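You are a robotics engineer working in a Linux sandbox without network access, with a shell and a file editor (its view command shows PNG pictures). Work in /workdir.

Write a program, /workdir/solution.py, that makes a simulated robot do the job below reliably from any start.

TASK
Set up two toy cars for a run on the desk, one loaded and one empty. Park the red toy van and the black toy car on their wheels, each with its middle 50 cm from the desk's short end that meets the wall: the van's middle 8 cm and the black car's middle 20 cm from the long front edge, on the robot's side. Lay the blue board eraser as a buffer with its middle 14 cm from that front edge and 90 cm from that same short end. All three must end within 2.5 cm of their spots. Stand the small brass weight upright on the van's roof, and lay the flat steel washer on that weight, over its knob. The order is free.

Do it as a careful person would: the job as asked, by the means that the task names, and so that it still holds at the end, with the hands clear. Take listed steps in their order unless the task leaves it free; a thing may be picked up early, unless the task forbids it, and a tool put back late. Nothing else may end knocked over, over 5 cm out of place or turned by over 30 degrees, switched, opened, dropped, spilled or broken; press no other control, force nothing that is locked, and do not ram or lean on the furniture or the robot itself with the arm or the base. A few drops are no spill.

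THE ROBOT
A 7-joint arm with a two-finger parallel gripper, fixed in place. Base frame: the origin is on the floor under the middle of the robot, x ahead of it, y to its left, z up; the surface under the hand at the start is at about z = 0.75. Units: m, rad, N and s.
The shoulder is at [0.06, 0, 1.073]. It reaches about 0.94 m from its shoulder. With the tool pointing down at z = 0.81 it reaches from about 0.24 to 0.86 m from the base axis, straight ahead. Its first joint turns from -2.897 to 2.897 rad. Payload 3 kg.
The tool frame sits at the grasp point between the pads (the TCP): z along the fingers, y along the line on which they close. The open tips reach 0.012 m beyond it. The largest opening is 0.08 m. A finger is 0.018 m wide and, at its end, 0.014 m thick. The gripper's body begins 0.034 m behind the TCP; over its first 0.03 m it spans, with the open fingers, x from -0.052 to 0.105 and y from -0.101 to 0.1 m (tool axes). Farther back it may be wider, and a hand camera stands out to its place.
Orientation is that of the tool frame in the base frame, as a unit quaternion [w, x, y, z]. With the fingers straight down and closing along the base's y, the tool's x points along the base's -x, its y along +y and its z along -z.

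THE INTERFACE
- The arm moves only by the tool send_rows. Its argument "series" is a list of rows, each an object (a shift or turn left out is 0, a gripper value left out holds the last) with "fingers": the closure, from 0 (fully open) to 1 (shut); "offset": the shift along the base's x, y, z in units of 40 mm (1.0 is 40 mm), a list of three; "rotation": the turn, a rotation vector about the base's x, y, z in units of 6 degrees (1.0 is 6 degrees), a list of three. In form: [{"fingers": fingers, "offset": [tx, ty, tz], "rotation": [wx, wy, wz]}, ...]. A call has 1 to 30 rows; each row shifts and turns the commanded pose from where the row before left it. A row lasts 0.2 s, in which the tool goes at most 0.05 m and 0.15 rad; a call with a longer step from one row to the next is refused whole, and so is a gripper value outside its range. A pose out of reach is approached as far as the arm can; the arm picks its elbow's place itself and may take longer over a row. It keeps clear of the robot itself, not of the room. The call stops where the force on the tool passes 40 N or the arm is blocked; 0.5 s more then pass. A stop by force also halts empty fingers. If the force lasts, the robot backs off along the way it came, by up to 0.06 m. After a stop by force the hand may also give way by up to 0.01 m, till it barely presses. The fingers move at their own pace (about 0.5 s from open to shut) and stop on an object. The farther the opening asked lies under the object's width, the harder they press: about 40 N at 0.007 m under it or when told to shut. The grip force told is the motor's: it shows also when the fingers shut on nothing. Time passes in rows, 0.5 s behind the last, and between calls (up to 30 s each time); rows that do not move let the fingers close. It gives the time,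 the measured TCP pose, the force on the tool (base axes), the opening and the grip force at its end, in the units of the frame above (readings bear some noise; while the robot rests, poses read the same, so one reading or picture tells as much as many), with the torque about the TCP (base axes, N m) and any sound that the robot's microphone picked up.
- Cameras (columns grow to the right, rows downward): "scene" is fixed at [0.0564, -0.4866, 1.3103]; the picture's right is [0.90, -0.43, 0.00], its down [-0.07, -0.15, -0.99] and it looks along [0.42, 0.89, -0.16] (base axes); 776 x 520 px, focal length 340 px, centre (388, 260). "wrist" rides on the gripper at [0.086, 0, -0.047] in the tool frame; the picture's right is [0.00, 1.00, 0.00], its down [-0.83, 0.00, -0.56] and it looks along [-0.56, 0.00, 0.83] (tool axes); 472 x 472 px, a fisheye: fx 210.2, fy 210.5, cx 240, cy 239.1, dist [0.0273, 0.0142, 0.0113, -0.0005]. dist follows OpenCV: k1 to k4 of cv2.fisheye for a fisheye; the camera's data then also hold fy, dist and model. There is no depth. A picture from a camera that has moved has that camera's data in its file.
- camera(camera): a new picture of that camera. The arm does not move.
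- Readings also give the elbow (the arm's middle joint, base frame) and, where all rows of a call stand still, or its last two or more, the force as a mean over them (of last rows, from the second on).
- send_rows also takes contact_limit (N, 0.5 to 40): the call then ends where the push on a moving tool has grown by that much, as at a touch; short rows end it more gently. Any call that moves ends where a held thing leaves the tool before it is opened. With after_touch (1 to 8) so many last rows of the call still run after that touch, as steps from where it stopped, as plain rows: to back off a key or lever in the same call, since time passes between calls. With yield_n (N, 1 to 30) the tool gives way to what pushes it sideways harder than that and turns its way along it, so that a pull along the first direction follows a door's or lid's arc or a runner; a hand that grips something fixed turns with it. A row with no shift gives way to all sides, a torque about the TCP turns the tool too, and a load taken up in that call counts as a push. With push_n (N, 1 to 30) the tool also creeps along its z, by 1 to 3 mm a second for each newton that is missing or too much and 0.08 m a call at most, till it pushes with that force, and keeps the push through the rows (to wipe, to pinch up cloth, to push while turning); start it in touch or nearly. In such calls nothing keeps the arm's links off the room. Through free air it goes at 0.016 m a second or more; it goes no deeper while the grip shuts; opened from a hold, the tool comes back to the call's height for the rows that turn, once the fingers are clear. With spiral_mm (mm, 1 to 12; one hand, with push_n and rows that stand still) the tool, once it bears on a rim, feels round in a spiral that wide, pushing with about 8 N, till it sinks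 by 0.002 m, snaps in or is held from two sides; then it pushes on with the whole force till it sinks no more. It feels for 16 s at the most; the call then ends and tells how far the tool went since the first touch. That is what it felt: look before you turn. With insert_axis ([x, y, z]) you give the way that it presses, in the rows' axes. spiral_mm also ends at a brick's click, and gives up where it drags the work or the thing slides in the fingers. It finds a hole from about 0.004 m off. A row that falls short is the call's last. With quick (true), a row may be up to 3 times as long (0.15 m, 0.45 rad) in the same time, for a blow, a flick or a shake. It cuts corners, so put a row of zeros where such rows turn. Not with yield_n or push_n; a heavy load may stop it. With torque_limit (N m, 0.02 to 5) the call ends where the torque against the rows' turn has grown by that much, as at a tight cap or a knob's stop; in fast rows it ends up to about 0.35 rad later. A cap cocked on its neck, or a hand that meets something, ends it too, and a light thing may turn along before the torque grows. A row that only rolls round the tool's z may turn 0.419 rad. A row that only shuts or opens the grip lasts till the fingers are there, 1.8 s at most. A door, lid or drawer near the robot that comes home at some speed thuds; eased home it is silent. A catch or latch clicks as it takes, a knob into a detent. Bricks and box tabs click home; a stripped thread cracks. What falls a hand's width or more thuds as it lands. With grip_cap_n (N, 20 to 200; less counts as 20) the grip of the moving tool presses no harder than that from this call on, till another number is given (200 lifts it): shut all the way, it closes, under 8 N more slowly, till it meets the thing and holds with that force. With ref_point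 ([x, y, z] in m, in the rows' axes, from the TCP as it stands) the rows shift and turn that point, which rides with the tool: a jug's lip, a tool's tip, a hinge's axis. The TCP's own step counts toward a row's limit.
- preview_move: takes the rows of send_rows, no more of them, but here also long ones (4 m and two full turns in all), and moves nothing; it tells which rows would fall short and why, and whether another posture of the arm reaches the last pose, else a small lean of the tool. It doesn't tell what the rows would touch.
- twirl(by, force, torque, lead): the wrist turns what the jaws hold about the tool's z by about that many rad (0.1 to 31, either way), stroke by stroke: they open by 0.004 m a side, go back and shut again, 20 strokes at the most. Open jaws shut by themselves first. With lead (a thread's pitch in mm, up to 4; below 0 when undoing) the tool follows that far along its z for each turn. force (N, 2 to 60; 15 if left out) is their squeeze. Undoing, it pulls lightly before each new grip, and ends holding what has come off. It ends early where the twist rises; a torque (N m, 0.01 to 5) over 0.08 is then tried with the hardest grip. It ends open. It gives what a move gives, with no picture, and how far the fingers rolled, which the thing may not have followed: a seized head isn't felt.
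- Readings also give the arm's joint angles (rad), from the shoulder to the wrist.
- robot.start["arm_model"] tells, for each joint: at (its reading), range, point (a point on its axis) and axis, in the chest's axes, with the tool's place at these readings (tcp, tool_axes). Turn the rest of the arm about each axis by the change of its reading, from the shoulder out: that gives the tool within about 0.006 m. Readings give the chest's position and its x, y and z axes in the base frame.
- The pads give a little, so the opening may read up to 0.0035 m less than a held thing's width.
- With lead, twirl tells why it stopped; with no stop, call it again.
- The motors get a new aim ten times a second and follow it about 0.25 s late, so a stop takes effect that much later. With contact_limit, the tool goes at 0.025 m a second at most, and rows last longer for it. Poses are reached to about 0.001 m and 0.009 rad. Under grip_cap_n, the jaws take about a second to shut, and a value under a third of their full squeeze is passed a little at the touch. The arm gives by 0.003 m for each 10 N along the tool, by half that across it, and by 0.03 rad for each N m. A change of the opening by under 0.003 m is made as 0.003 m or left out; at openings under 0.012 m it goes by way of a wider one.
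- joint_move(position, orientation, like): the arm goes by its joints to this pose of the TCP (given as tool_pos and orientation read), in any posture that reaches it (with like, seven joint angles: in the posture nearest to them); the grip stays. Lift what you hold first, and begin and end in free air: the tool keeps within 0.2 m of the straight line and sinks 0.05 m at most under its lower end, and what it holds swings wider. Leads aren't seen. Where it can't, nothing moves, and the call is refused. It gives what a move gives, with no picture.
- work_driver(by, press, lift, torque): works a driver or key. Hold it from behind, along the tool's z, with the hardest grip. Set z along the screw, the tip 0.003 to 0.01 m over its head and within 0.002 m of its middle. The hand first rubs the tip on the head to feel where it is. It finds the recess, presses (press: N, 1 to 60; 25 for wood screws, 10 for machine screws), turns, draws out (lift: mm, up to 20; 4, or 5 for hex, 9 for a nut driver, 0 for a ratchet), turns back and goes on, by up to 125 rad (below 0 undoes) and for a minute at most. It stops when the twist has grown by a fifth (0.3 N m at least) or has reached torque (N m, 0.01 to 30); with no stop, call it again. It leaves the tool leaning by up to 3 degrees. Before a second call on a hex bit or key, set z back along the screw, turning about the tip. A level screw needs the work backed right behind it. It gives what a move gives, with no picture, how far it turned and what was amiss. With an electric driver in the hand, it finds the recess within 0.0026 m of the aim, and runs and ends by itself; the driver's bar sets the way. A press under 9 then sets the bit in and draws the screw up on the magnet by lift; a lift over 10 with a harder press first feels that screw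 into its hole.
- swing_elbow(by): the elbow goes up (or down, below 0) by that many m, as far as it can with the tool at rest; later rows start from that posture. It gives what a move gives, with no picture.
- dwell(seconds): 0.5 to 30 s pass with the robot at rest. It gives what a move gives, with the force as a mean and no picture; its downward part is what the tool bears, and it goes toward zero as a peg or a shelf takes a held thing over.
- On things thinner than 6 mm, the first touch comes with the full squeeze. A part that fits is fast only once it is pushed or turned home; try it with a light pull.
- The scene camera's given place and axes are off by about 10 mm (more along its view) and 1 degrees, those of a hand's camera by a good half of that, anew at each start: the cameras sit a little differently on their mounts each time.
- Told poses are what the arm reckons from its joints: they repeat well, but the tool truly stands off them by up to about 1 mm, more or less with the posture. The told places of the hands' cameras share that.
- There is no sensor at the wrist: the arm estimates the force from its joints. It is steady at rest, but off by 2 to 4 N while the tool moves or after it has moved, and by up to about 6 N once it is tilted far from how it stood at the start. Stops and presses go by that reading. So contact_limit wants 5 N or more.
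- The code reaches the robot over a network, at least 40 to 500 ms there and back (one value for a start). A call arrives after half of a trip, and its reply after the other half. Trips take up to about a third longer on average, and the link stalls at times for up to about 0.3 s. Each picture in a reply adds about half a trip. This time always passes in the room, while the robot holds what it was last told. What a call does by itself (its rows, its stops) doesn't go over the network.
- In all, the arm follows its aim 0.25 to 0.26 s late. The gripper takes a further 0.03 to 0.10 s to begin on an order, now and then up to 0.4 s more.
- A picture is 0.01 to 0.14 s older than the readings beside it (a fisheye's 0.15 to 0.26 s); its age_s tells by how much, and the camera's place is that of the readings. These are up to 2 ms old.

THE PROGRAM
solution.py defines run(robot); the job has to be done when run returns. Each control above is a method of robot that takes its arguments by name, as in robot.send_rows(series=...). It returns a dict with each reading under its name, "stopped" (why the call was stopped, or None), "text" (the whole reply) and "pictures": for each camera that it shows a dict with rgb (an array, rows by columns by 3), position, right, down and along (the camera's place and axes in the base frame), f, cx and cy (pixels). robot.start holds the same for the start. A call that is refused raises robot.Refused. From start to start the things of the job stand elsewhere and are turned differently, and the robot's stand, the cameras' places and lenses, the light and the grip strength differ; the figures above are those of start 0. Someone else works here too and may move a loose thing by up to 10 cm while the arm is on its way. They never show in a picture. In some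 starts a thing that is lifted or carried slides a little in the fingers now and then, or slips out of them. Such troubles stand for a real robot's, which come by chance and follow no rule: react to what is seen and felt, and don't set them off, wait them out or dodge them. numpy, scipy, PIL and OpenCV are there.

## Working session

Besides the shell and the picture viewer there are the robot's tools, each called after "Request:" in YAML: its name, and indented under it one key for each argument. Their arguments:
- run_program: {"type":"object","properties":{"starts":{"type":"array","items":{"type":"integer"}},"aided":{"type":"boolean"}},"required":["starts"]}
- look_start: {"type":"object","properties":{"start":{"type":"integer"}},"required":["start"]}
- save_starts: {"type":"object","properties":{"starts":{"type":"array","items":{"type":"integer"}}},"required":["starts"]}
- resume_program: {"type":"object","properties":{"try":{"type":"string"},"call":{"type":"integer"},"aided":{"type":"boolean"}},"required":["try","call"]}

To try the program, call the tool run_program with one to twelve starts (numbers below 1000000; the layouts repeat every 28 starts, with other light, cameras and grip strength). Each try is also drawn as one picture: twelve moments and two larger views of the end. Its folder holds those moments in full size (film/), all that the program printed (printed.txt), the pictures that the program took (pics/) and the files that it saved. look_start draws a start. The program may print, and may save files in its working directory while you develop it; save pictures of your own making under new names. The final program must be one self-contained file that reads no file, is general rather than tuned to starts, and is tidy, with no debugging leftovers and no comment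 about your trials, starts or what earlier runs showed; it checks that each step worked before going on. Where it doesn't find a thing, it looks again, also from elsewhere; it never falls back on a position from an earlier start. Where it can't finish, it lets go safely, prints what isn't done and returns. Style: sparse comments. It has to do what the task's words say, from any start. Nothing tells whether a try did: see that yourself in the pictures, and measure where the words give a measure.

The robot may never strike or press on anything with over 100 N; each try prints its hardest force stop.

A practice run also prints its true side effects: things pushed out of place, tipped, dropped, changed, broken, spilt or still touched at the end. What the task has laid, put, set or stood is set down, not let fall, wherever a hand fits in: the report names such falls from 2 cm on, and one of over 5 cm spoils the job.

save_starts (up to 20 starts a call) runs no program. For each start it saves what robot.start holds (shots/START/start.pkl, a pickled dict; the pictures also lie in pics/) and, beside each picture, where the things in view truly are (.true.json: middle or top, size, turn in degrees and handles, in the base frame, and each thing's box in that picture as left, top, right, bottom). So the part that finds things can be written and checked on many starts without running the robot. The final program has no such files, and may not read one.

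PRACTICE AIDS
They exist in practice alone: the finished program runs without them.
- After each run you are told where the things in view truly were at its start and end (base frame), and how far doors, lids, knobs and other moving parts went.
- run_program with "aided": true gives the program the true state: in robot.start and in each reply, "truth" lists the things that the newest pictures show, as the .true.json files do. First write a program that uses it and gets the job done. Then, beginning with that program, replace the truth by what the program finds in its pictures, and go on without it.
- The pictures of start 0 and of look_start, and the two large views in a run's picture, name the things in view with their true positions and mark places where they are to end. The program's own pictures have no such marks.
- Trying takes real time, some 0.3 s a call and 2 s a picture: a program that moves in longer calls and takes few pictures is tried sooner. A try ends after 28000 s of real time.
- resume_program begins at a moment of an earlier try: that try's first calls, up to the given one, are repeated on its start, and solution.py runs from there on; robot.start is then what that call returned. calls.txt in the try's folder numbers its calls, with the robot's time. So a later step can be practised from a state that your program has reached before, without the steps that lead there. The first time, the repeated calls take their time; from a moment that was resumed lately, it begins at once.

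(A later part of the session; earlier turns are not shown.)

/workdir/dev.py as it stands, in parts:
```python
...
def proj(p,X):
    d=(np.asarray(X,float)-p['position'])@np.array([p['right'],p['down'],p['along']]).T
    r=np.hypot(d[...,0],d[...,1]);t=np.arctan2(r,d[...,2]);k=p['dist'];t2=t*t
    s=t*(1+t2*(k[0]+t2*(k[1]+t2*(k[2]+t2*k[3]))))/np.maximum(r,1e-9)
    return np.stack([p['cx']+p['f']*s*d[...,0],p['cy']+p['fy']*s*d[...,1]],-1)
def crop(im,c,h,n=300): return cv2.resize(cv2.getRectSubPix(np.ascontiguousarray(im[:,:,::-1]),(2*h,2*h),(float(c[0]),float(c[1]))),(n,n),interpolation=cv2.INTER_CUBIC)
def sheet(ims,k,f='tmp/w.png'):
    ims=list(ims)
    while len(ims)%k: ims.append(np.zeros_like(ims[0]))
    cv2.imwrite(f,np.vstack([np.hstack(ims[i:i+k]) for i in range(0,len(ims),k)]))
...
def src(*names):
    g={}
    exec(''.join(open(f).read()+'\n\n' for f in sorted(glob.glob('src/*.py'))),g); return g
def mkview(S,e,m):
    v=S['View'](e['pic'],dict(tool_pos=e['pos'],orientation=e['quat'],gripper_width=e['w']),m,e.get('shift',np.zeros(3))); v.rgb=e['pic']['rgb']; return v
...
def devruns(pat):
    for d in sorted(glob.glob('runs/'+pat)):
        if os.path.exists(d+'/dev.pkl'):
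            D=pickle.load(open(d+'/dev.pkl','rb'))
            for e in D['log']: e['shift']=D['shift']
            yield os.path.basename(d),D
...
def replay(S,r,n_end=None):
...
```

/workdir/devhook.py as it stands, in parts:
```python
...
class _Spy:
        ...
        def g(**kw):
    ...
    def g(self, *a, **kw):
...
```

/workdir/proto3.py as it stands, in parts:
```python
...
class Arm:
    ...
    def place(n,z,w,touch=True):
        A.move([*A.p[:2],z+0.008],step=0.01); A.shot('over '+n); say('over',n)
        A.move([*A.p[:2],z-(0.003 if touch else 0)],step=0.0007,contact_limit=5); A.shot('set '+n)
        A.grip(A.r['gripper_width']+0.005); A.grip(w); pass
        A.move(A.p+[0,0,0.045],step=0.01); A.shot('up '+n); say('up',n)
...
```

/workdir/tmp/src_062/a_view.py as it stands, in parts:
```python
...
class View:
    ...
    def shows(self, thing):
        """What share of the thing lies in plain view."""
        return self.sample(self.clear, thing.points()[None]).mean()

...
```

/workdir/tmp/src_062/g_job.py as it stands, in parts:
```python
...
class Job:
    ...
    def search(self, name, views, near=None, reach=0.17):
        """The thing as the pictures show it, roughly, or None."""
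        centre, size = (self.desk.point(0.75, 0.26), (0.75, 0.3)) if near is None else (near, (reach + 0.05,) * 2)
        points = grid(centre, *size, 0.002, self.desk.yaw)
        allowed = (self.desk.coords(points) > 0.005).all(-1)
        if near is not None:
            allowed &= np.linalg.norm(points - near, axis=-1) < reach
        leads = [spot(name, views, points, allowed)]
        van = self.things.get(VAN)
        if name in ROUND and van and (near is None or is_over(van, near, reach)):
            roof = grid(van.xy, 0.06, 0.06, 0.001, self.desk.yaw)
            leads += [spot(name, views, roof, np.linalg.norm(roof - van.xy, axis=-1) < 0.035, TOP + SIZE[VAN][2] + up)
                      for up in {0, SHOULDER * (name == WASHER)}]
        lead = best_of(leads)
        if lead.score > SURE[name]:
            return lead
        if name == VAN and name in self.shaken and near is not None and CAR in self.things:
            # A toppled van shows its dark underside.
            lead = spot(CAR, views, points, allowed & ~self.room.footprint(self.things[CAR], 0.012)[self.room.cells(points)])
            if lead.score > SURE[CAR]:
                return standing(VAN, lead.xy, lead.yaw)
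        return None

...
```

View /workdir/tmp/w.png

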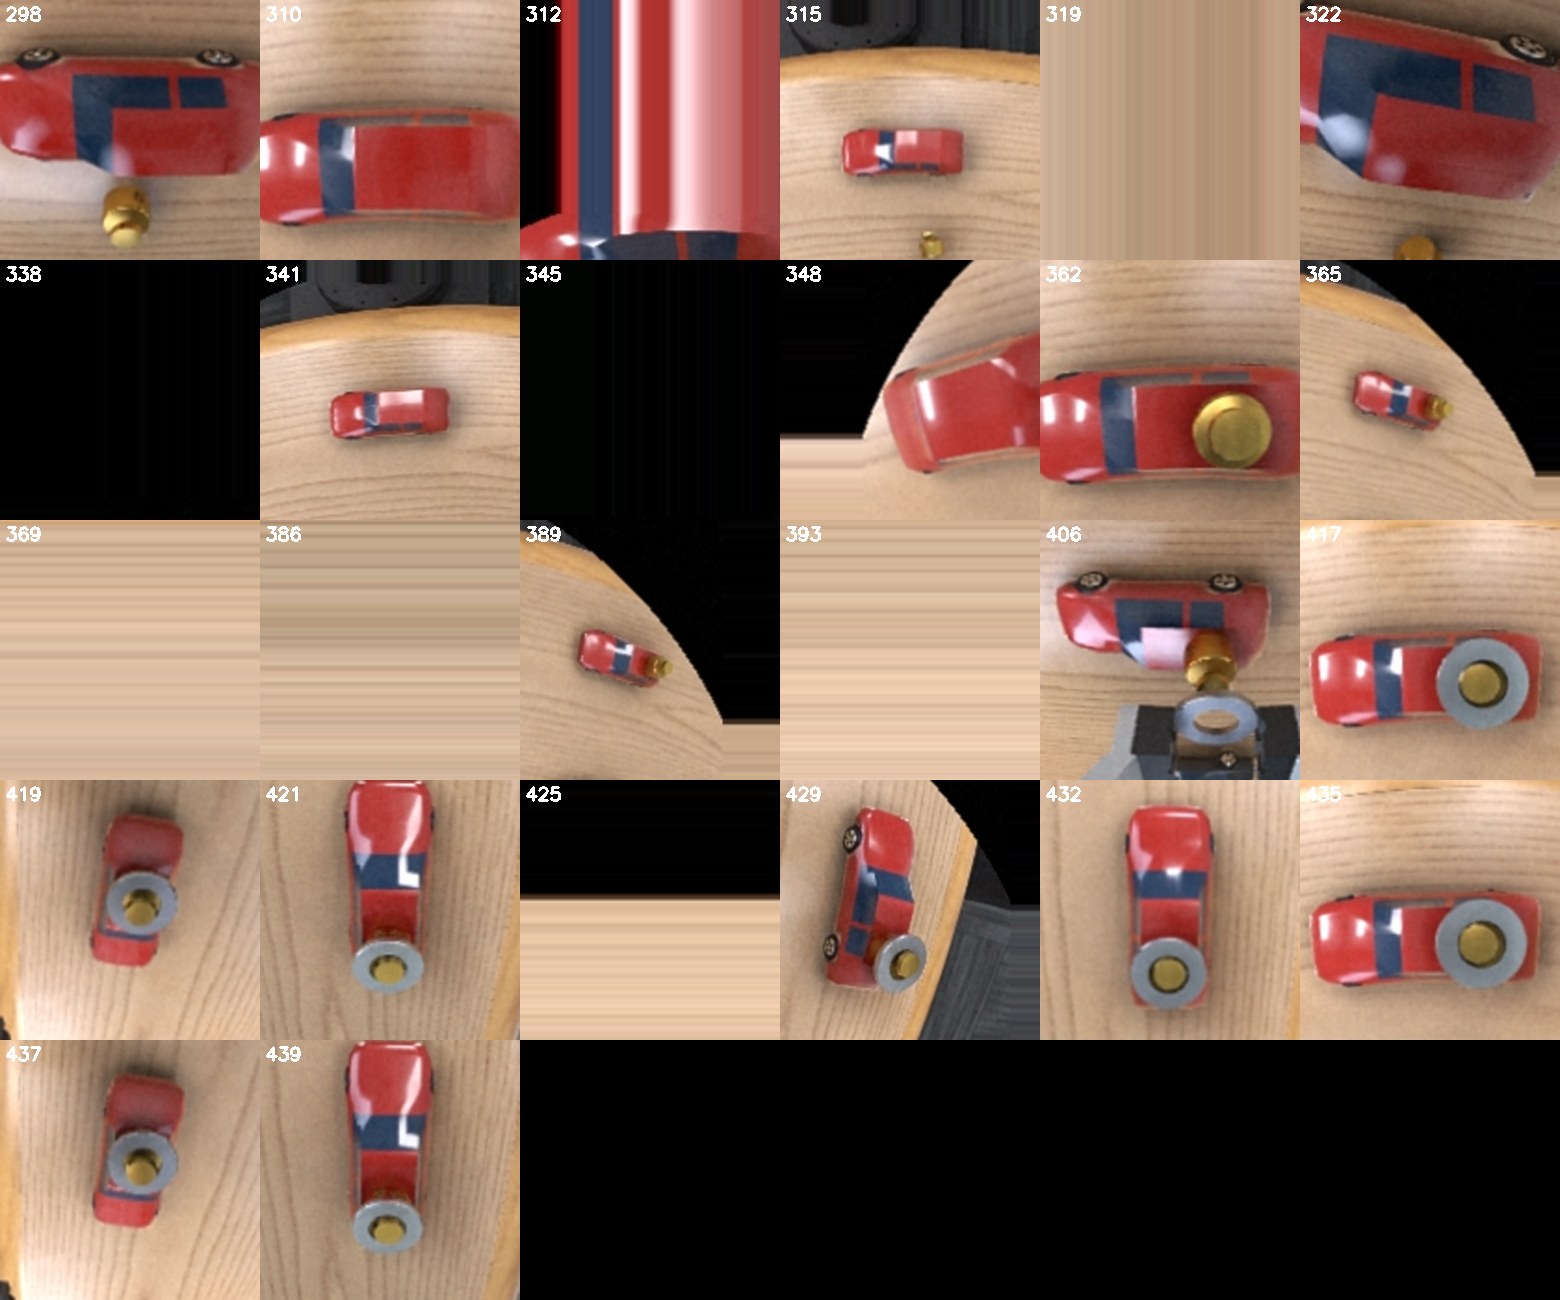

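View /workdir/runs/062_start80198/film.png

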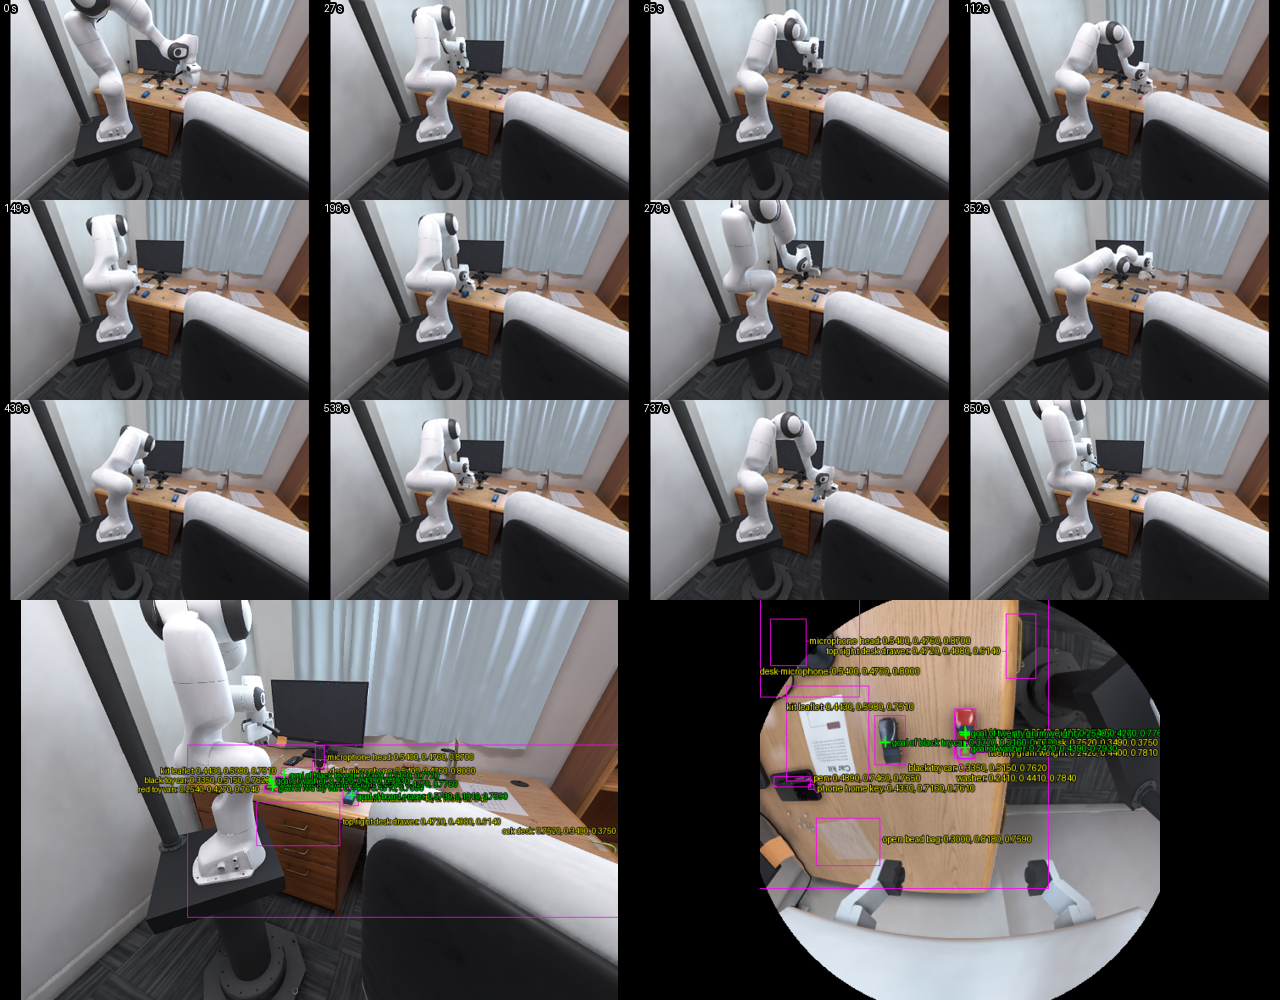

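```bash
cd /workdir && cat > tmp/e4.py <<'E'
import sys; sys.path.insert(0,'.')
from dev import *
S=src(); job=replay(S,'062_start80198')
for e in job.P:
    if e[0]<60: continue
    v=job.mk(e); t=S['standing']('red van',np.array([.251,.430]),-45)
    if v.shows(t)>0.95 and np.linalg.norm(v.position-t.place)<0.3 if hasattr(v,'position') else v.shows(t)>0.95:
        f=S['fit'](t,[v],(0,1,3)); print(e[0],np.round(f.xy*1000,1),round(f.yaw,1),round(f.score,2))
E
python tmp/e4.py; sed -n '270,312p' runs/062_start80198/calls.txt | cut -c1-200; sed -n 298,336p src/g_job.py
```

```text
76 [250.9 431.5] -45.6 0.6
82 [250.1 431. ] -44.5 0.71
90 [252.5 431.5] -47.0 0.56
93 [252.2 432.4] -45.5 0.47
206 [250.6 431.2] -44.6 0.68
209 [250.7 430.5] -44.2 0.45
218 [251.2 431.8] -45.5 0.7
222 [251.9 431.3] -45.0 0.6
225 [251.3 429.7] -46.6 0.53
241 [251.7 431.1] -45.4 0.59
244 [251.6 431.6] -46.0 0.76
269 [250.8 431.7] -45.1 0.72
276 [252.  432.1] -46.0 0.51
288 [251.3 432.3] -45.3 0.51
291 [251.  431.9] -45.7 0.74
298 [252.  432.7] -45.8 0.48
310 [254.8 427.2] -45.5 0.52
315 [255.1 427.1] -46.0 0.73
322 [255.5 427.5] -45.6 0.42
341 [255.6 427.3] -45.3 0.7
362 [255.1 427.3] -45.2 0.52
365 [256.6 426.1] -46.8 0.63
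406 [256.1 428.3] -45.9 0.37
417 [255.3 427.6] -45.7 0.59
419 [255.2 427.6] -45.5 0.5
421 [255.2 426.7] -45.8 0.48
429 [254.9 425.7] -44.6 0.58
432 [254.9 427. ] -45.3 0.61
435 [255.6 427.3] -45.6 0.58
437 [255.1 427.8] -45.3 0.51
439 [255.  426.9] -45.6 0.49
270 534.8 s send_rows
271 535.8 s send_rows
272 538.4 s send_rows
273 538.4 s camera
274 541.5 s send_rows
275 542.5 s send_rows
276 542.7 s camera
277 545.0 s send_rows
278 546.2 s send_rows
279 548.1 s send_rows
280 549.7 s send_rows
281 551.2 s send_rows
282 553.8 s send_rows
283 554.8 s send_rows
284 556.4 s send_rows
285 558.0 s send_rows
286 559.9 s send_rows
287 560.9 s send_rows
288 560.9 s camera
289 564.2 s send_rows
290 565.2 s send_rows
291 565.3 s camera
292 566.7 s send_rows
293 567.7 s send_rows
294 570.3 s send_rows
295 570.3 s camera
296 573.5 s send_rows
297 574.4 s send_rows
298 574.5 s camera
299 576.8 s send_rows
300 578.0 s send_rows
301 579.9 s send_rows
302 581.7 s send_rows
303 583.6 s send_rows
304 585.3 s send_rows
305 586.2 s send_rows
306 587.8 s send_rows
307 589.5 s send_rows
308 591.4 s send_rows
309 592.4 s send_rows
310 592.5 s camera
311 594.0 s send_rows
312 594.1 s camera
        return self.desk.coords(thing.xy)[1] < RIM + 0.006

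    def is_still(self, thing, view):
        seen = fit(thing, [view], (0, 1))
        return seen.score > 0.15 and seen.distance(thing) < (0.012 if thing.name == WEIGHT or thing.lean > 45 else 0.007)

    def best_grasp(self, thing):
        grasps = self.grasps(thing)
        if not grasps:
            raise Mishap(f"there is no room to take the {thing.name}")
        return grasps[0]

    def pick(self, thing):
        arm, name = self.arm, thing.name
        pose, opening, width = self.best_grasp(thing)
        height = thing.points()[:, 2].max() - (pose[2] - tip_depth(pose[4]))
        self.travel(pose + [0, 0, height + 0.016, 0, 0])
        if name != WASHER and not thing.aloft and not self.is_still(thing, arm.look()):
            raise Mishap(f"the {name} has moved")
        self.handled = name
        self.done.discard(name)
        self.misses.append(pose)
        arm.grip(opening)
        arm.settle(pose + [0, 0, height + 0.006, 0, 0])
        # A washer on the desk is so flat that the tips have to feel for the top.
        feel = pose[2] - tip_depth(pose[4]) < TOP + 0.001
        touched = arm.lower(pose - [0, 0, 0.004, 0, 0], 0.0005) if feel else arm.lower(pose, 0.004, 7)
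        if touched and arm.place[2] > pose[2] + 0.002:
            raise Mishap("the fingers landed on something")
        if feel:
            arm.rise(0.0004)
        arm.grip(0)
        if not 0.65 * width < arm.opening < width + 0.002:
            raise Mishap(f"the fingers did not get the {name}")
        self.misses.pop()
        if name in CARS and thing.lean < 14:
            # Fingers that closed on after a slip would shoot the car away.
            arm.grip(arm.opening - 0.004)
        arm.load = arm.opening
```

```bash
cd /workdir && grep -n "def is_near" -A4 src/d_fit.py; grep -n "def measure" -A32 src/d_fit.py; tail -30 runs/061_start70029/printed.txt | cut -c1-220; ls runs/061_start70029 runs/061_start70029/pics | tail -20; cat dev.py
```

```text
47:    def is_near(self, other):
48-        """The same place, as far as a search by colour can tell; glare or a load may hide one end."""
49-        across = abs((self.xy - other.xy) @ heading(other.yaw + 90))
50-        return across < 0.015 and self.distance(other) < max(0.015, SIZE[self.name][0] / 3)
51-
152:def measure(guess, views, van):
153-    """The pose that best explains close pictures of a thing near the guess."""
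154-    name, xy = guess.name, guess.xy
155-    if name == WASHER:
156-        poses = [fit(standing(name, xy), views[:1], (0, 1))]
157-        if len(views) > 1:
158-            leans = ((0, 0), (25, 0), (-25, 0), (0, 25), (0, -25))
159-            free = best_of(fit(Thing(name, [*xy, TOP + z], 0, *lean), views, (0, 1, 2, 4, 5))
160-                           for z in (0.005, 0.022, 0.036) for lean in leans)
161-            poses = [free] if free.place[2] > TOP + 0.004 else poses
162-    elif name == WEIGHT:
163-        floor = TOP + SIZE[VAN][2] * is_over(van, xy)
164-        upright = fit(standing(name, xy, 0, floor), views, (0, 1))
165-        lying = best_of(fit(Thing(name, [*xy, floor + 0.008], turn, 90), views, (0, 1, 3)) for turn in range(0, 360, 45))
166-        # A circle suits a lying weight fairly well, too.
167-        poses = [lying if lying.score > 0.8 * upright.score else upright]
168-    else:
169-        poses = [fit(standing(name, xy + shift * heading(guess.yaw), guess.yaw + turn), views, (0, 1, 3))
170-                 for shift in np.linspace(-0.25, 0.25, 5) * SIZE[name][0] for turn in (-6, 0, 6)]
171-    return facing(best_of(poses), views) if name == VAN else best_of(poses)
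red van: it slipped from the fingers / eraser: it slipped from the fingers / black car: it slipped from the fingers / black car: it slipped from the fingers / Done. t797 calls 406 pics 76 cpu 77
403_wrist.json
403_wrist.png
423_wrist.json
423_wrist.png
426_wrist.json
426_wrist.png
429_wrist.json
429_wrist.png
434_wrist.json
434_wrist.png
438_wrist.json
438_wrist.png
441_wrist.json
441_wrist.png
444_wrist.json
444_wrist.png
448_wrist.json
448_wrist.png
450_wrist.json
450_wrist.png
import pickle,cv2,numpy as np,glob
def load(r): return pickle.load(open(glob.glob(f'runs/{r}*/log.pkl')[0],'rb'))
def proj(p,X):
    d=(np.asarray(X,float)-p['position'])@np.array([p['right'],p['down'],p['along']]).T
    r=np.hypot(d[...,0],d[...,1]);t=np.arctan2(r,d[...,2]);k=p['dist'];t2=t*t
    s=t*(1+t2*(k[0]+t2*(k[1]+t2*(k[2]+t2*k[3]))))/np.maximum(r,1e-9)
    return np.stack([p['cx']+p['f']*s*d[...,0],p['cy']+p['fy']*s*d[...,1]],-1)
def crop(im,c,h,n=300): return cv2.resize(cv2.getRectSubPix(np.ascontiguousarray(im[:,:,::-1]),(2*h,2*h),(float(c[0]),float(c[1]))),(n,n),interpolation=cv2.INTER_CUBIC)
def sheet(ims,k,f='tmp/w.png'):
    ims=list(ims)
    while len(ims)%k: ims.append(np.zeros_like(ims[0]))
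    cv2.imwrite(f,np.vstack([np.hstack(ims[i:i+k]) for i in range(0,len(ims),k)]))
def deskframe(e):
    D=e['all']['oak desk']; a=np.radians(D['yaw']);v=np.array([np.cos(a),np.sin(a)]);u=np.array([np.sin(a),-np.cos(a)])
    return np.array(D['centre'][:2])-v*D['size'][0]/2-u*D['size'][1]/2,u,v
def src(*names):
    g={}
    exec(''.join(open(f).read()+'\n\n' for f in sorted(glob.glob('src/*.py'))),g); return g
def mkview(S,e,m):
    v=S['View'](e['pic'],dict(tool_pos=e['pos'],orientation=e['quat'],gripper_width=e['w']),m,e.get('shift',np.zeros(3))); v.rgb=e['pic']['rgb']; return v
import os
def runs(pat='00[589]*'):
    for d in sorted(glob.glob('runs/'+pat)):
        r=os.path.basename(d); f=glob.glob(f'tmp/mount_{r}.pkl') or glob.glob(f'tmp/mount_{r[:3]}.pkl')
        if os.path.exists(d+'/log.pkl') and f:
            L=pickle.load(open(d+'/log.pkl','rb'))
            from scipy.spatial.transform import Rotation
            sh=np.median([e['pos']+Rotation.from_quat(np.roll(e['quat'],-1)).apply([0.0857,0,-0.0467])-e['pic']['position'] for e in L[:13]],0)
            for e in L: e['shift']=sh
            yield r,L,pickle.load(open(f[0],'rb'))
NAMES={'red van':'red toy van','black car':'black toy car','eraser':'board eraser','brass weight':'twenty gram weight','washer':'washer'}
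np.set_printoptions(suppress=True,precision=2,linewidth=200)
def overlay(S,v,things,h=None,n=300,cue=None):
    c=v.project(things[0].place)
    if h is None: h=int(max(np.abs(v.project(p)-c).max() for _,p in things[0].parts())*1.35)+3
    src=v.rgb if cue is None else np.dstack([cue*255]*3)
    im=crop(np.clip(src,0,255).astype(np.uint8),c,h,n)
    for t,col in zip(things,((0,255,0),(255,0,255),(255,255,0))):
        for _,p in t.parts():
            q=cv2.convexHull(v.project(p))[:,0]; q=((q-c+h-0.5+0.5)*n/(2*h)-0.5)
            for a,b in zip(q,np.roll(q,1,0)):
                for s in np.arange(0,1,8/max(8,np.linalg.norm(a-b))): cv2.circle(im,tuple(int(x) for x in a+(b-a)*s),1,col,-1)
    return im
def truthing(S,n,T): return S['standing'](n,T['centre'][:2],T['yaw'],T['foot_top_z'][0] if T['foot_top_z'][0]>0.76 else 0.75)
def devruns(pat):
    for d in sorted(glob.glob('runs/'+pat)):
        if os.path.exists(d+'/dev.pkl'):
            D=pickle.load(open(d+'/dev.pkl','rb'))
            for e in D['log']: e['shift']=D['shift']
            yield os.path.basename(d),D
def heat(H,K=2):
    im=cv2.applyColorMap(np.clip(H/0.2*255,0,255).astype(np.uint8),cv2.COLORMAP_JET); im[H<0]=255
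    return cv2.resize(im,None,fx=K,fy=K,interpolation=cv2.INTER_NEAREST)[::-1].copy()
def surveys(pat='0*'):
    for r,L,m in runs('009*'):
        c,u,v=deskframe(L[0]); yield r,[e for e in L if e['tag']=='survey'],m,c
    for r,D in devruns(pat): yield r,[e for e in D['log'] if e['tag'].startswith('learn')],D['mount'],D['desk'][0]
import json
def cleanrun(S,r):
    "pictures of a run without the dev hook: list of (call, picture, reading)"
    from scipy.spatial.transform import Rotation
    fs=sorted(glob.glob('runs/%s/pics/*wrist.png'%r),key=lambda f:int(os.path.basename(f).split('_')[0]))
    calls=[0]+[int(l.split()[0]) for l in open('runs/%s/calls.txt'%r) if l.strip().endswith('camera')]
    M=np.array([[0,1,0],[-0.829,0,-0.5592],[-0.5592,0,0.829]]).T
    out=[]
    for c,f in zip(calls,fs):
        p=json.load(open(f[:-3]+'json')); p={k:np.array(v) if isinstance(v,list) else v for k,v in p.items()}; p['rgb']=cv2.imread(f)[:,:,::-1]
        R=Rotation.from_matrix(np.array([p['right'],p['down'],p['along']]).T@M.T)
        out.append((c,p,dict(tool_pos=p['position']-R.apply(S['LENS']),orientation=np.roll(R.as_quat(),1),gripper_width=0.08)))
    return out
def replay(S,r,n_end=None):
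    "a Job after learn_desk, fed with the pictures of a run"
    P=cleanrun(S,r); job=S['Job'].__new__(S['Job']); job.things={}; job.done=set(); job.room=None; mount=np.zeros(6); it=iter(P[1:])
    mk=lambda e: S['View'](e[1],e[2],mount,np.zeros(3))
    class A: pass
    job.arm=A(); job.arm.place=P[0][2]['tool_pos']; job.arm.robot=A(); job.arm.robot.start={'pictures':{'wrist':None}}; job.arm.look=lambda p=None: mk(P[0])
    job.seen=[]
    def over(*a): job.seen.append(mk(next(it))); return job.seen[-1]
    job.overlook=over; job.learn_desk(); job.P=P; job.mk=mk; job.mount=mount
    return job
```

```bash
cd /workdir && cat > tmp/e3.py <<'E'
import sys; sys.path.insert(0,'.'); sys.path.insert(0,'tmp')
from dev import *
S=src(); ims=[]
for r,D in devruns('061_start70029'):
    L=D['log']; T=L[-1]['all'] if 'all' in L[-1] else None
    print(L[-1].keys())
    for e in L[-14:]:
        a=e.get('all') or {}
        w=a.get('washer'); g=a.get('twenty gram weight')
        print(e['tag'], w and {k:np.round(v,4).tolist() if not isinstance(v,(str,dict)) else v for k,v in w.items() if k in('centre','size','foot_top_z','tilt','lean')}, g and np.round(g['centre'],4).tolist(), g and np.round(g['foot_top_z'],4).tolist())
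    X=L[-1]['all']['washer']['centre']
    for e in L[-12:]:
        c=proj(e['pic'],X); im=crop(e['pic']['rgb'],c,45,300); cv2.putText(im,e['tag'][:22],(5,20),0,0.5,(255,255,255),1); ims.append(im)
sheet(ims,4)
E
python tmp/e3.py
```

```text
dict_keys(['tag', 'pic', 'truth', 'all', 'pos', 'quat', 'w', 'yaw', 'tilt', 'call', 't', 'shift'])
examine {'centre': [0.58, 0.106, 0.751], 'size': [0.024, 0.024, 0.002], 'tilt': 0, 'foot_top_z': [0.75, 0.752]} [0.276, 0.474, 0.782] [0.772, 0.791]
examine {'centre': [0.638, 0.111, 0.751], 'size': [0.024, 0.024, 0.002], 'tilt': 0, 'foot_top_z': [0.75, 0.752]} [0.276, 0.474, 0.782] [0.772, 0.791]
glance {'centre': [0.638, 0.111, 0.751], 'size': [0.024, 0.024, 0.002], 'tilt': 0, 'foot_top_z': [0.75, 0.752]} [0.276, 0.474, 0.782] [0.772, 0.791]
examine {'centre': [0.638, 0.111, 0.751], 'size': [0.024, 0.024, 0.002], 'tilt': 0, 'foot_top_z': [0.75, 0.752]} [0.276, 0.474, 0.782] [0.772, 0.791]
crown_weight {'centre': [0.276, 0.476, 0.798], 'size': [0.024, 0.024, 0.002], 'tilt': 0, 'foot_top_z': [0.797, 0.8]} [0.276, 0.474, 0.782] [0.772, 0.791]
examine {'centre': [0.272, 0.472, 0.784], 'size': [0.024, 0.024, 0.002], 'tilt': 12, 'foot_top_z': [0.78, 0.788]} [0.274, 0.473, 0.782] [0.772, 0.791]
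examine/sight {'centre': [0.272, 0.472, 0.784], 'size': [0.024, 0.024, 0.002], 'tilt': 12, 'foot_top_z': [0.78, 0.788]} [0.274, 0.473, 0.782] [0.772, 0.791]
examine/sight {'centre': [0.272, 0.472, 0.784], 'size': [0.024, 0.024, 0.002], 'tilt': 12, 'foot_top_z': [0.78, 0.788]} [0.274, 0.473, 0.782] [0.772, 0.791]
examine {'centre': [0.272, 0.472, 0.784], 'size': [0.024, 0.024, 0.002], 'tilt': 12, 'foot_top_z': [0.78, 0.788]} [0.274, 0.473, 0.782] [0.772, 0.791]
examine {'centre': [0.272, 0.472, 0.784], 'size': [0.024, 0.024, 0.002], 'tilt': 12, 'foot_top_z': [0.78, 0.788]} [0.274, 0.473, 0.782] [0.772, 0.791]
examine {'centre': [0.272, 0.472, 0.784], 'size': [0.024, 0.024, 0.002], 'tilt': 12, 'foot_top_z': [0.78, 0.788]} [0.274, 0.473, 0.782] [0.772, 0.791]
examine {'centre': [0.272, 0.472, 0.784], 'size': [0.024, 0.024, 0.002], 'tilt': 12, 'foot_top_z': [0.78, 0.788]} [0.274, 0.473, 0.782] [0.772, 0.791]
examine/sight {'centre': [0.272, 0.472, 0.784], 'size': [0.024, 0.024, 0.002], 'tilt': 12, 'foot_top_z': [0.78, 0.788]} [0.274, 0.473, 0.782] [0.772, 0.791]
examine/sight {'centre': [0.272, 0.472, 0.784], 'size': [0.024, 0.024, 0.002], 'tilt': 12, 'foot_top_z': [0.78, 0.788]} [0.274, 0.473, 0.782] [0.772, 0.791]
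```

View /workdir/tmp/w.png

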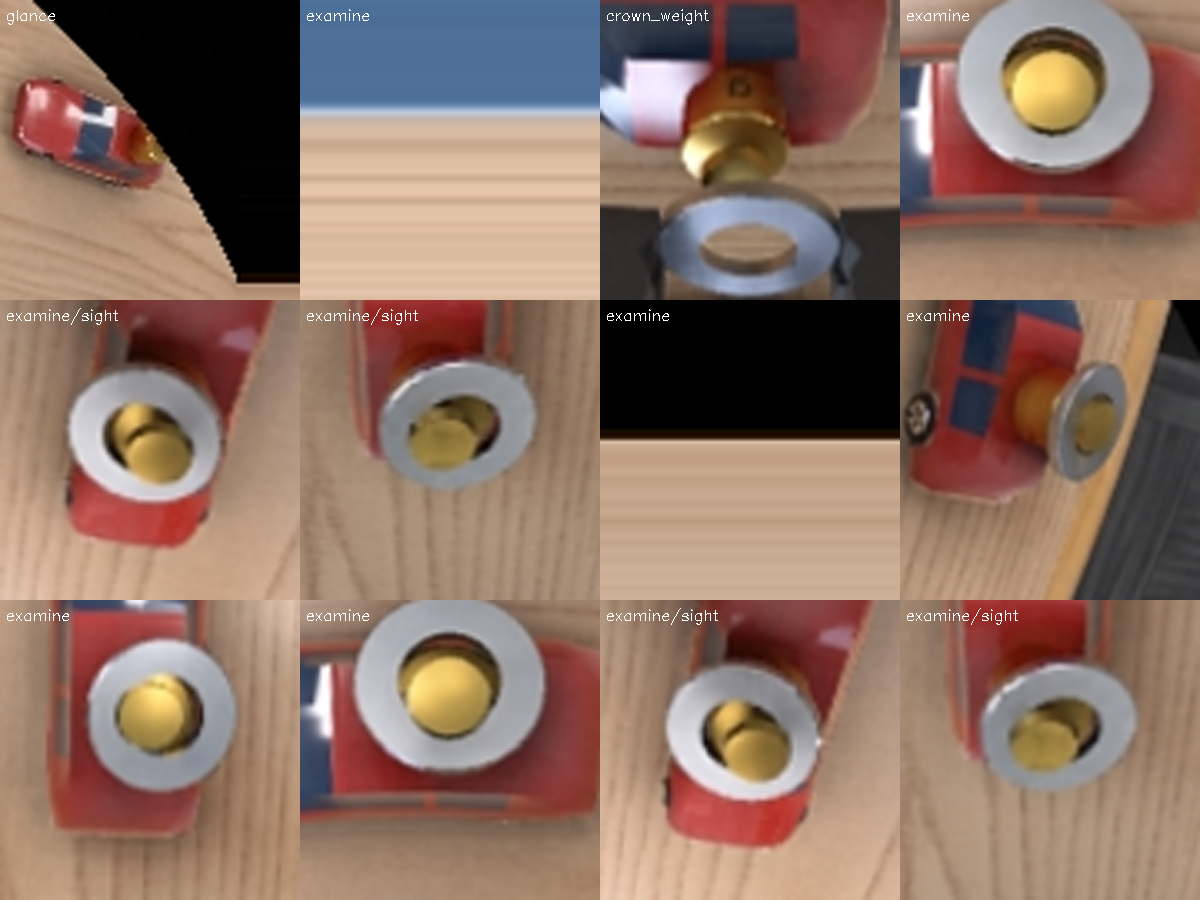

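```bash
cd /workdir && cat devhook.py; cat > tmp/t1.py <<'E'
import sys; sys.path.insert(0,'.'); sys.path.insert(0,'tmp')
from dev import *
S=src()
for r,D in devruns('0*'):
    L=D['log']
    if not L or not L[-1].get('all'): continue
    idx=[i for i in range(2,len(L)) if L[i]['tag'].endswith('sight') and L[i-1]['tag'].endswith('sight') and L[i].get('all',{}).get('washer',{}).get('centre',[0,0,0])[2]>0.775]
    for i in idx:
        a=L[i]['all']; w=a['washer']; g=a['twenty gram weight']; van=a['red toy van']
        V=[mkview(S,e,D['mount']) for e in L[i-2:i+1]]
        t=S['measure'](S['standing']('washer',np.array(w['centre'][:2]),0,0.783),V,None)
        print(r,i,'true tilt',w.get('tilt'),'wt tilt',g.get('tilt'),'z',w['centre'][2],'off',round(1000*np.linalg.norm(np.subtract(w['centre'][:2],g['centre'][:2])),1),'| est lean %.1f z %.4f sc %.2f'%(t.lean,t.place[2],t.score),flush=True)
E
timeout 550 python tmp/t1.py | awk 'NR%1==0' | tail -100
```

```text
import sys as _sys, pickle as _pickle, traceback as _tb, time as _time
_real_run = run
_NAMES = {'red van':'red toy van','black car':'black toy car','eraser':'board eraser','brass weight':'twenty gram weight','washer':'washer'}
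class _Spy:
    def __init__(s, robot):
        s._r = robot; s.start = robot.start; s.Refused = robot.Refused; s.log = []; s.T = {}; s.last = robot.start; s.n = 0; s.job = None; s.maxf = 0
        for t in robot.start.get('truth', []): s.T[t['name']] = t
    def __getattr__(s, k):
        f = getattr(s._r, k)
        def g(**kw):
            r = f(**kw); s.n += 1
            for t in r.get('truth', []): s.T[t['name']] = t
            if k == 'camera':
                st = [x.name for x in _tb.extract_stack() if x.name in _TR]
                a = s.job.arm
                s.log.append(dict(tag='/'.join(st[-3:]), pic=r['pictures']['wrist'], truth=r.get('truth', []), all=dict(s.T), pos=s.last['tool_pos'], quat=s.last['orientation'], w=s.last['gripper_width'], yaw=a.yaw, tilt=a.tilt, call=s.n, t=s.last['time_s']))
            elif 'tool_pos' in r:
                q0 = s.last['joint angles']; q1 = r['joint angles']; s.last = r
                if (abs(q0[2]) > 1.4 or abs(q0[4]) > 1.8) != (abs(q1[2]) > 1.4 or abs(q1[4]) > 1.8): print('      WOUND#%d' % s.n, k, r['tool_pos'], r['joint angles'], [x.name for x in _tb.extract_stack() if x.name in _TR][-2:])
                if r['stopped'] and 'as much as was asked' not in r['stopped']: print('      stop#%d' % s.n, r['stopped'][:90], r['tool_pos'], r['wrist_force'], r['gripper_width'])
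                elif r['stopped']: print('      touch#%d' % s.n, [x.name for x in _tb.extract_stack() if x.name in _TR][-1:], 'z%.1f' % ((r['tool_pos'][2] - TOP) * 1000), r['wrist_force'])
                if 'out of reach' in r['text'] and k == 'send_rows': print('      REACH#%d' % s.n, r['tool_pos'], r['joint angles'])
                for key in r:
                    if 'sound' in key or 'hear' in key: print('      SOUND#%d' % s.n, r[key])
            return r
        return g
_TR = 'learn_desk survey find examine sight pick carry set_down release put_aside park load_van crown_weight thread let_go right recheck glance'.split()
def _fmt(x):
    if isinstance(x, Thing):
        s = '%s(%.4f %.4f %.4f y%.0f l%.0f s%.2f)' % (x.name, *x.place, x.yaw, x.lean, x.score)
        T = _spy.T.get(_NAMES[x.name])
        if T: s += '[err %s y%.0f tl%d]' % (np.round((x.place - T['centre']) * 1000, 1), wrap(x.yaw - T['yaw']) * (x.name not in ROUND), T['tilt'])
        return s
    if isinstance(x, np.ndarray): return np.array2string(x, precision=4, suppress_small=True) if x.size < 7 else ''
    if isinstance(x, (list, tuple)): return '' if len(x) and isinstance(x[0], View) else '(' + ' '.join(map(_fmt, x[:3])) + ')'
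    if isinstance(x, View): return ''
    if isinstance(x, Hold): return x.name
    return '%.4g' % x if isinstance(x, float) else str(x)
def _trace(k):
    f = getattr(Job, k)
    def g(self, *a, **kw):
        _spy.job = self; n = _spy.n
        try: r = f(self, *a, **kw)
        except Exception as e:
            print('  #%d-%d %s %s RAISED %r' % (n, _spy.n, k, _fmt(a[0]) if a else '', e)); raise
        r2 = r
        if isinstance(r, Hold): r2 = r.middle
        if k == 'is_still' and r or k == 'search' and r and len(a) > 2 and np.linalg.norm(r.xy - a[2]) < 0.015: return r
        print('  #%d-%d t%.0f p%d %s %s -> %s | %s w%.4f' % (n, _spy.n, _spy.last['time_s'], len(_spy.log), k, (a[0].name if isinstance(a[0], (Thing, Hold)) else _fmt(a[0])) if a else '', _fmt(r2), _fmt(self.arm.pose) if k in ('pick', 'carry', 'release') else '', self.arm.opening), '%.0fN' % self.arm.reading['finger_force'] if k in ('pick', 'carry') else '')
        return r
    setattr(Job, k, g)
for _k in 'learn_desk search find sight pick carry release put_aside is_still'.split():
    if hasattr(Job, _k): _trace(_k)
_seat = Hold.slide
def _s2(self, view):
    r = _seat(self, view); T = _spy.T.get('washer'); print('      slide %.1f mid' % (r * 1000), np.round(self.middle * 1000, 1), T and np.round((T['centre'] - view.tcp) @ view.tool * 1000, 1)); return r
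Hold.slide = _s2
_lg = Job.let_go
def _l2(self):
    if _sys.exc_info()[0] not in (None, Mishap): print(_tb.format_exc())
    _lg(self)
Job.let_go = _l2
_wk = Job.work
def _w2(self):
    try: _wk(self)
    except Exception: print('  ' + _tb.format_exc().replace('\n', '\n  ')); raise
Job.work = _w2
_route = Room.route
def _r2(self, *a):
    W = _route(self, *a); uv = self.desk.coords(W[:, :2]); w = W - [0, 0, a[2][2], 0, 0]
    if 'in_the_way' in [x.name for x in _tb.extract_stack()]: return W
    print('      route', ' '.join('(%.2f %.2f h%.0f y%.0f)' % (*uv[i], w[i, 2] * 1000, w[i, 3]) for i in np.linspace(0, len(w) - 1, 7).astype(int)), 'maxlift %.0f n%d' % (w[:, 2].max() * 1000, (w[:, 2] > CARRY + 0.004).sum())); return W
Room.route = _r2
def run(robot):
    global _spy
    _spy = _Spy(robot); o = _sys.stdout; _sys.stdout = open('out.txt', 'w'); t = _time.process_time()
    try: _real_run(_spy)
    except Exception: print(_tb.format_exc())
    finally:
        j = _spy.job
        _sys.stdout.close(); _sys.stdout = o
        if j is not None and j.desk is not None:
            _pickle.dump(dict(log=_spy.log, mount=j.arm.mount, shift=np.median(j.arm.shifts[:12], 0), desk=(j.desk.corner, j.desk.yaw), fixed=j.room and j.room.fixed), open('dev.pkl', 'wb'))
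        L = open('out.txt').read().splitlines()
        print(' / '.join(l for l in L if not l.startswith(' '))[-300:], 't%.0f calls %d pics %d cpu %.0f' % (_spy.last['time_s'], _spy.n, len(_spy.log), _time.process_time() - t))
011_start1 27 true tilt 2 wt tilt 6 z 0.785 off 1.4 | est lean 3.3 z 0.7860 sc 0.62
011_start2 26 true tilt 7 wt tilt 6 z 0.785 off 1.4 | est lean 9.6 z 0.7862 sc 0.58
011_start3 36 true tilt 9 wt tilt 6 z 0.785 off 2.0 | est lean 9.6 z 0.7863 sc 0.58
013_start0 58 true tilt 6 wt tilt 5 z 0.785 off 1.0 | est lean 3.4 z 0.7859 sc 0.62
013_start0 65 true tilt 6 wt tilt 5 z 0.785 off 1.0 | est lean 3.9 z 0.7863 sc 0.61
013_start4 54 true tilt 8 wt tilt 5 z 0.785 off 2.2 | est lean 7.2 z 0.7857 sc 0.62
013_start4 64 true tilt 8 wt tilt 5 z 0.785 off 2.2 | est lean 7.3 z 0.7857 sc 0.63
013_start4 70 true tilt 8 wt tilt 5 z 0.785 off 2.2 | est lean 8.4 z 0.7860 sc 0.63
013_start5 56 true tilt 7 wt tilt 6 z 0.785 off 1.0 | est lean 9.2 z 0.7860 sc 0.47
013_start5 62 true tilt 7 wt tilt 6 z 0.785 off 1.0 | est lean 9.1 z 0.7859 sc 0.56
013_start7 54 true tilt 7 wt tilt 6 z 0.785 off 1.0 | est lean 8.1 z 0.7858 sc 0.61
013_start7 61 true tilt 7 wt tilt 6 z 0.785 off 1.0 | est lean 7.7 z 0.7857 sc 0.61
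014_start12 42 true tilt 9 wt tilt 6 z 0.785 off 3.2 | est lean 9.2 z 0.7858 sc 0.66
014_start12 48 true tilt 9 wt tilt 6 z 0.785 off 3.2 | est lean 9.5 z 0.7856 sc 0.66
014_start13 36 true tilt 6 wt tilt 6 z 0.785 off 0.0 | est lean 4.4 z 0.7856 sc 0.65
014_start13 42 true tilt 6 wt tilt 6 z 0.785 off 0.0 | est lean 5.5 z 0.7856 sc 0.64
014_start14 52 true tilt 5 wt tilt 6 z 0.785 off 1.0 | est lean 3.5 z 0.7862 sc 0.63
014_start14 58 true tilt 5 wt tilt 6 z 0.785 off 1.0 | est lean 3.5 z 0.7860 sc 0.64
014_start15 57 true tilt 7 wt tilt 6 z 0.785 off 1.0 | est lean 2.8 z 0.7861 sc 0.63
014_start15 63 true tilt 7 wt tilt 6 z 0.785 off 1.0 | est lean 2.4 z 0.7862 sc 0.63
014_start8 34 true tilt 7 wt tilt 5 z 0.785 off 1.0 | est lean 5.9 z 0.7855 sc 0.62
014_start8 40 true tilt 7 wt tilt 5 z 0.785 off 1.0 | est lean 6.9 z 0.7853 sc 0.63
014_start9 41 true tilt 6 wt tilt 6 z 0.785 off 0.0 | est lean 5.1 z 0.7857 sc 0.60
014_start9 47 true tilt 6 wt tilt 6 z 0.785 off 0.0 | est lean 5.4 z 0.7857 sc 0.58
015_start18 41 true tilt 8 wt tilt 6 z 0.785 off 1.4 | est lean 10.5 z 0.7865 sc 0.63
015_start18 47 true tilt 8 wt tilt 6 z 0.785 off 1.4 | est lean 7.1 z 0.7865 sc 0.64
015_start20 47 true tilt 8 wt tilt 6 z 0.785 off 2.0 | est lean 10.0 z 0.7865 sc 0.59
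015_start20 53 true tilt 8 wt tilt 6 z 0.785 off 2.0 | est lean 7.9 z 0.7858 sc 0.57
015_start21 36 true tilt 7 wt tilt 6 z 0.785 off 1.4 | est lean 5.7 z 0.7858 sc 0.63
015_start21 42 true tilt 7 wt tilt 6 z 0.785 off 1.4 | est lean 4.3 z 0.7860 sc 0.61
015_start23 67 true tilt 6 wt tilt 5 z 0.785 off 1.0 | est lean 5.2 z 0.7862 sc 0.63
015_start23 73 true tilt 6 wt tilt 5 z 0.785 off 1.0 | est lean 5.2 z 0.7862 sc 0.63
015_start26 36 true tilt 7 wt tilt 6 z 0.785 off 1.0 | est lean 8.0 z 0.7860 sc 0.61
015_start26 42 true tilt 7 wt tilt 6 z 0.785 off 1.0 | est lean 7.1 z 0.7856 sc 0.61
015_start27 36 true tilt 6 wt tilt 5 z 0.785 off 0.0 | est lean 4.5 z 0.7858 sc 0.66
015_start27 42 true tilt 6 wt tilt 5 z 0.785 off 0.0 | est lean 5.1 z 0.7856 sc 0.65
017_start11 42 true tilt 8 wt tilt 6 z 0.785 off 1.0 | est lean 11.4 z 0.7871 sc 0.62
017_start11 48 true tilt 8 wt tilt 6 z 0.785 off 1.0 | est lean 11.8 z 0.7873 sc 0.61
017_start17 36 true tilt 5 wt tilt 6 z 0.785 off 1.4 | est lean 3.8 z 0.7859 sc 0.60
017_start17 42 true tilt 5 wt tilt 6 z 0.785 off 1.4 | est lean 4.4 z 0.7859 sc 0.58
017_start23 50 true tilt 11 wt tilt 6 z 0.785 off 2.2 | est lean 11.7 z 0.7859 sc 0.59
017_start23 56 true tilt 11 wt tilt 6 z 0.785 off 2.2 | est lean 11.2 z 0.7858 sc 0.59
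018_start17 4 true tilt 5 wt tilt 6 z 0.785 off 1.4 | est lean 3.2 z 0.7858 sc 0.59
018_start17 16 true tilt 5 wt tilt 6 z 0.785 off 1.4 | est lean 3.8 z 0.7856 sc 0.59
018_start17 20 true tilt 5 wt tilt 6 z 0.785 off 1.4 | est lean 4.4 z 0.7858 sc 0.59
018_start17 36 true tilt 11 wt tilt 6 z 0.785 off 2.2 | est lean 11.5 z 0.7857 sc 0.56
018_start17 42 true tilt 11 wt tilt 6 z 0.785 off 2.2 | est lean 12.8 z 0.7856 sc 0.54
018_start17 46 true tilt 11 wt tilt 6 z 0.785 off 2.2 | est lean 12.2 z 0.7853 sc 0.53
018_start17 59 true tilt 173 wt tilt 6 z 0.785 off 1.0 | est lean 8.8 z 0.7859 sc 0.59
018_start17 65 true tilt 173 wt tilt 6 z 0.785 off 1.0 | est lean 5.8 z 0.7861 sc 0.59
018_start17 69 true tilt 173 wt tilt 6 z 0.785 off 1.0 | est lean 6.9 z 0.7858 sc 0.60
018_start17 83 true tilt 6 wt tilt 6 z 0.785 off 0.0 | est lean 5.7 z 0.7856 sc 0.59
018_start17 89 true tilt 6 wt tilt 6 z 0.785 off 0.0 | est lean 6.3 z 0.7854 sc 0.61
018_start17 93 true tilt 6 wt tilt 6 z 0.785 off 0.0 | est lean 5.7 z 0.7859 sc 0.59
018_start17 106 true tilt 6 wt tilt 6 z 0.785 off 1.4 | est lean 3.5 z 0.7857 sc 0.58
018_start17 112 true tilt 6 wt tilt 6 z 0.785 off 1.4 | est lean 3.3 z 0.7856 sc 0.59
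018_start17 125 true tilt 6 wt tilt 6 z 0.785 off 1.4 | est lean 4.0 z 0.7855 sc 0.61
018_start17 132 true tilt 6 wt tilt 6 z 0.785 off 1.0 | est lean 4.2 z 0.7857 sc 0.58
018_start17 138 true tilt 6 wt tilt 6 z 0.785 off 1.0 | est lean 4.1 z 0.7857 sc 0.58
018_start17 142 true tilt 6 wt tilt 6 z 0.785 off 1.0 | est lean 4.2 z 0.7859 sc 0.56
018_start17 203 true tilt 1 wt tilt 5 z 0.785 off 1.4 | est lean 4.1 z 0.7862 sc 0.59
018_start17 209 true tilt 1 wt tilt 5 z 0.785 off 1.4 | est lean 4.1 z 0.7859 sc 0.59
019_start17 4 true tilt 5 wt tilt 6 z 0.785 off 1.4 | est lean 3.2 z 0.7859 sc 0.59
019_start17 16 true tilt 5 wt tilt 6 z 0.785 off 1.4 | est lean 4.7 z 0.7857 sc 0.58
019_start17 20 true tilt 5 wt tilt 6 z 0.785 off 1.4 | est lean 3.0 z 0.7857 sc 0.59
019_start17 48 true tilt 7 wt tilt 6 z 0.785 off 1.4 | est lean 5.8 z 0.7855 sc 0.60
019_start17 54 true tilt 7 wt tilt 6 z 0.785 off 1.4 | est lean 4.8 z 0.7859 sc 0.59
019_start17 58 true tilt 7 wt tilt 6 z 0.785 off 1.4 | est lean 5.5 z 0.7857 sc 0.59
019_start17 71 true tilt 7 wt tilt 5 z 0.784 off 1.0 | est lean 5.5 z 0.7853 sc 0.59
019_start17 77 true tilt 7 wt tilt 5 z 0.784 off 1.0 | est lean 6.9 z 0.7852 sc 0.60
019_start17 81 true tilt 7 wt tilt 5 z 0.784 off 1.0 | est lean 7.6 z 0.7857 sc 0.60
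019_start17 115 true tilt 4 wt tilt 6 z 0.785 off 1.0 | est lean 3.2 z 0.7861 sc 0.61
019_start17 121 true tilt 4 wt tilt 6 z 0.785 off 1.0 | est lean 2.5 z 0.7861 sc 0.61
019_start17 125 true tilt 4 wt tilt 6 z 0.785 off 1.0 | est lean 2.4 z 0.7861 sc 0.59
020_start5 4 true tilt 7 wt tilt 6 z 0.785 off 1.0 | est lean 9.3 z 0.7860 sc 0.54
020_start5 16 true tilt 7 wt tilt 6 z 0.785 off 1.0 | est lean 8.7 z 0.7862 sc 0.55
020_start5 20 true tilt 7 wt tilt 6 z 0.785 off 1.0 | est lean 8.8 z 0.7860 sc 0.55
020_start5 33 true tilt 174 wt tilt 6 z 0.785 off 1.0 | est lean 4.9 z 0.7864 sc 0.55
020_start5 39 true tilt 174 wt tilt 6 z 0.785 off 1.0 | est lean 5.5 z 0.7863 sc 0.56
020_start5 43 true tilt 174 wt tilt 6 z 0.785 off 1.0 | est lean 4.9 z 0.7863 sc 0.55
020_start5 56 true tilt 7 wt tilt 6 z 0.785 off 1.0 | est lean 8.4 z 0.7862 sc 0.55
020_start5 62 true tilt 7 wt tilt 6 z 0.785 off 1.0 | est lean 9.7 z 0.7862 sc 0.53
020_start5 66 true tilt 7 wt tilt 6 z 0.785 off 1.0 | est lean 9.3 z 0.7862 sc 0.54
020_start5 88 true tilt 173 wt tilt 6 z 0.785 off 1.0 | est lean 9.9 z 0.7861 sc 0.56
020_start5 94 true tilt 173 wt tilt 6 z 0.785 off 1.0 | est lean 9.6 z 0.7862 sc 0.55
020_start5 98 true tilt 173 wt tilt 6 z 0.785 off 1.0 | est lean 9.9 z 0.7864 sc 0.55
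020_start5 116 true tilt 10 wt tilt 6 z 0.785 off 3.0 | est lean 10.8 z 0.7860 sc 0.53
020_start5 122 true tilt 10 wt tilt 6 z 0.785 off 3.0 | est lean 11.6 z 0.7861 sc 0.54
020_start5 126 true tilt 10 wt tilt 6 z 0.785 off 3.0 | est lean 11.2 z 0.7863 sc 0.53
```

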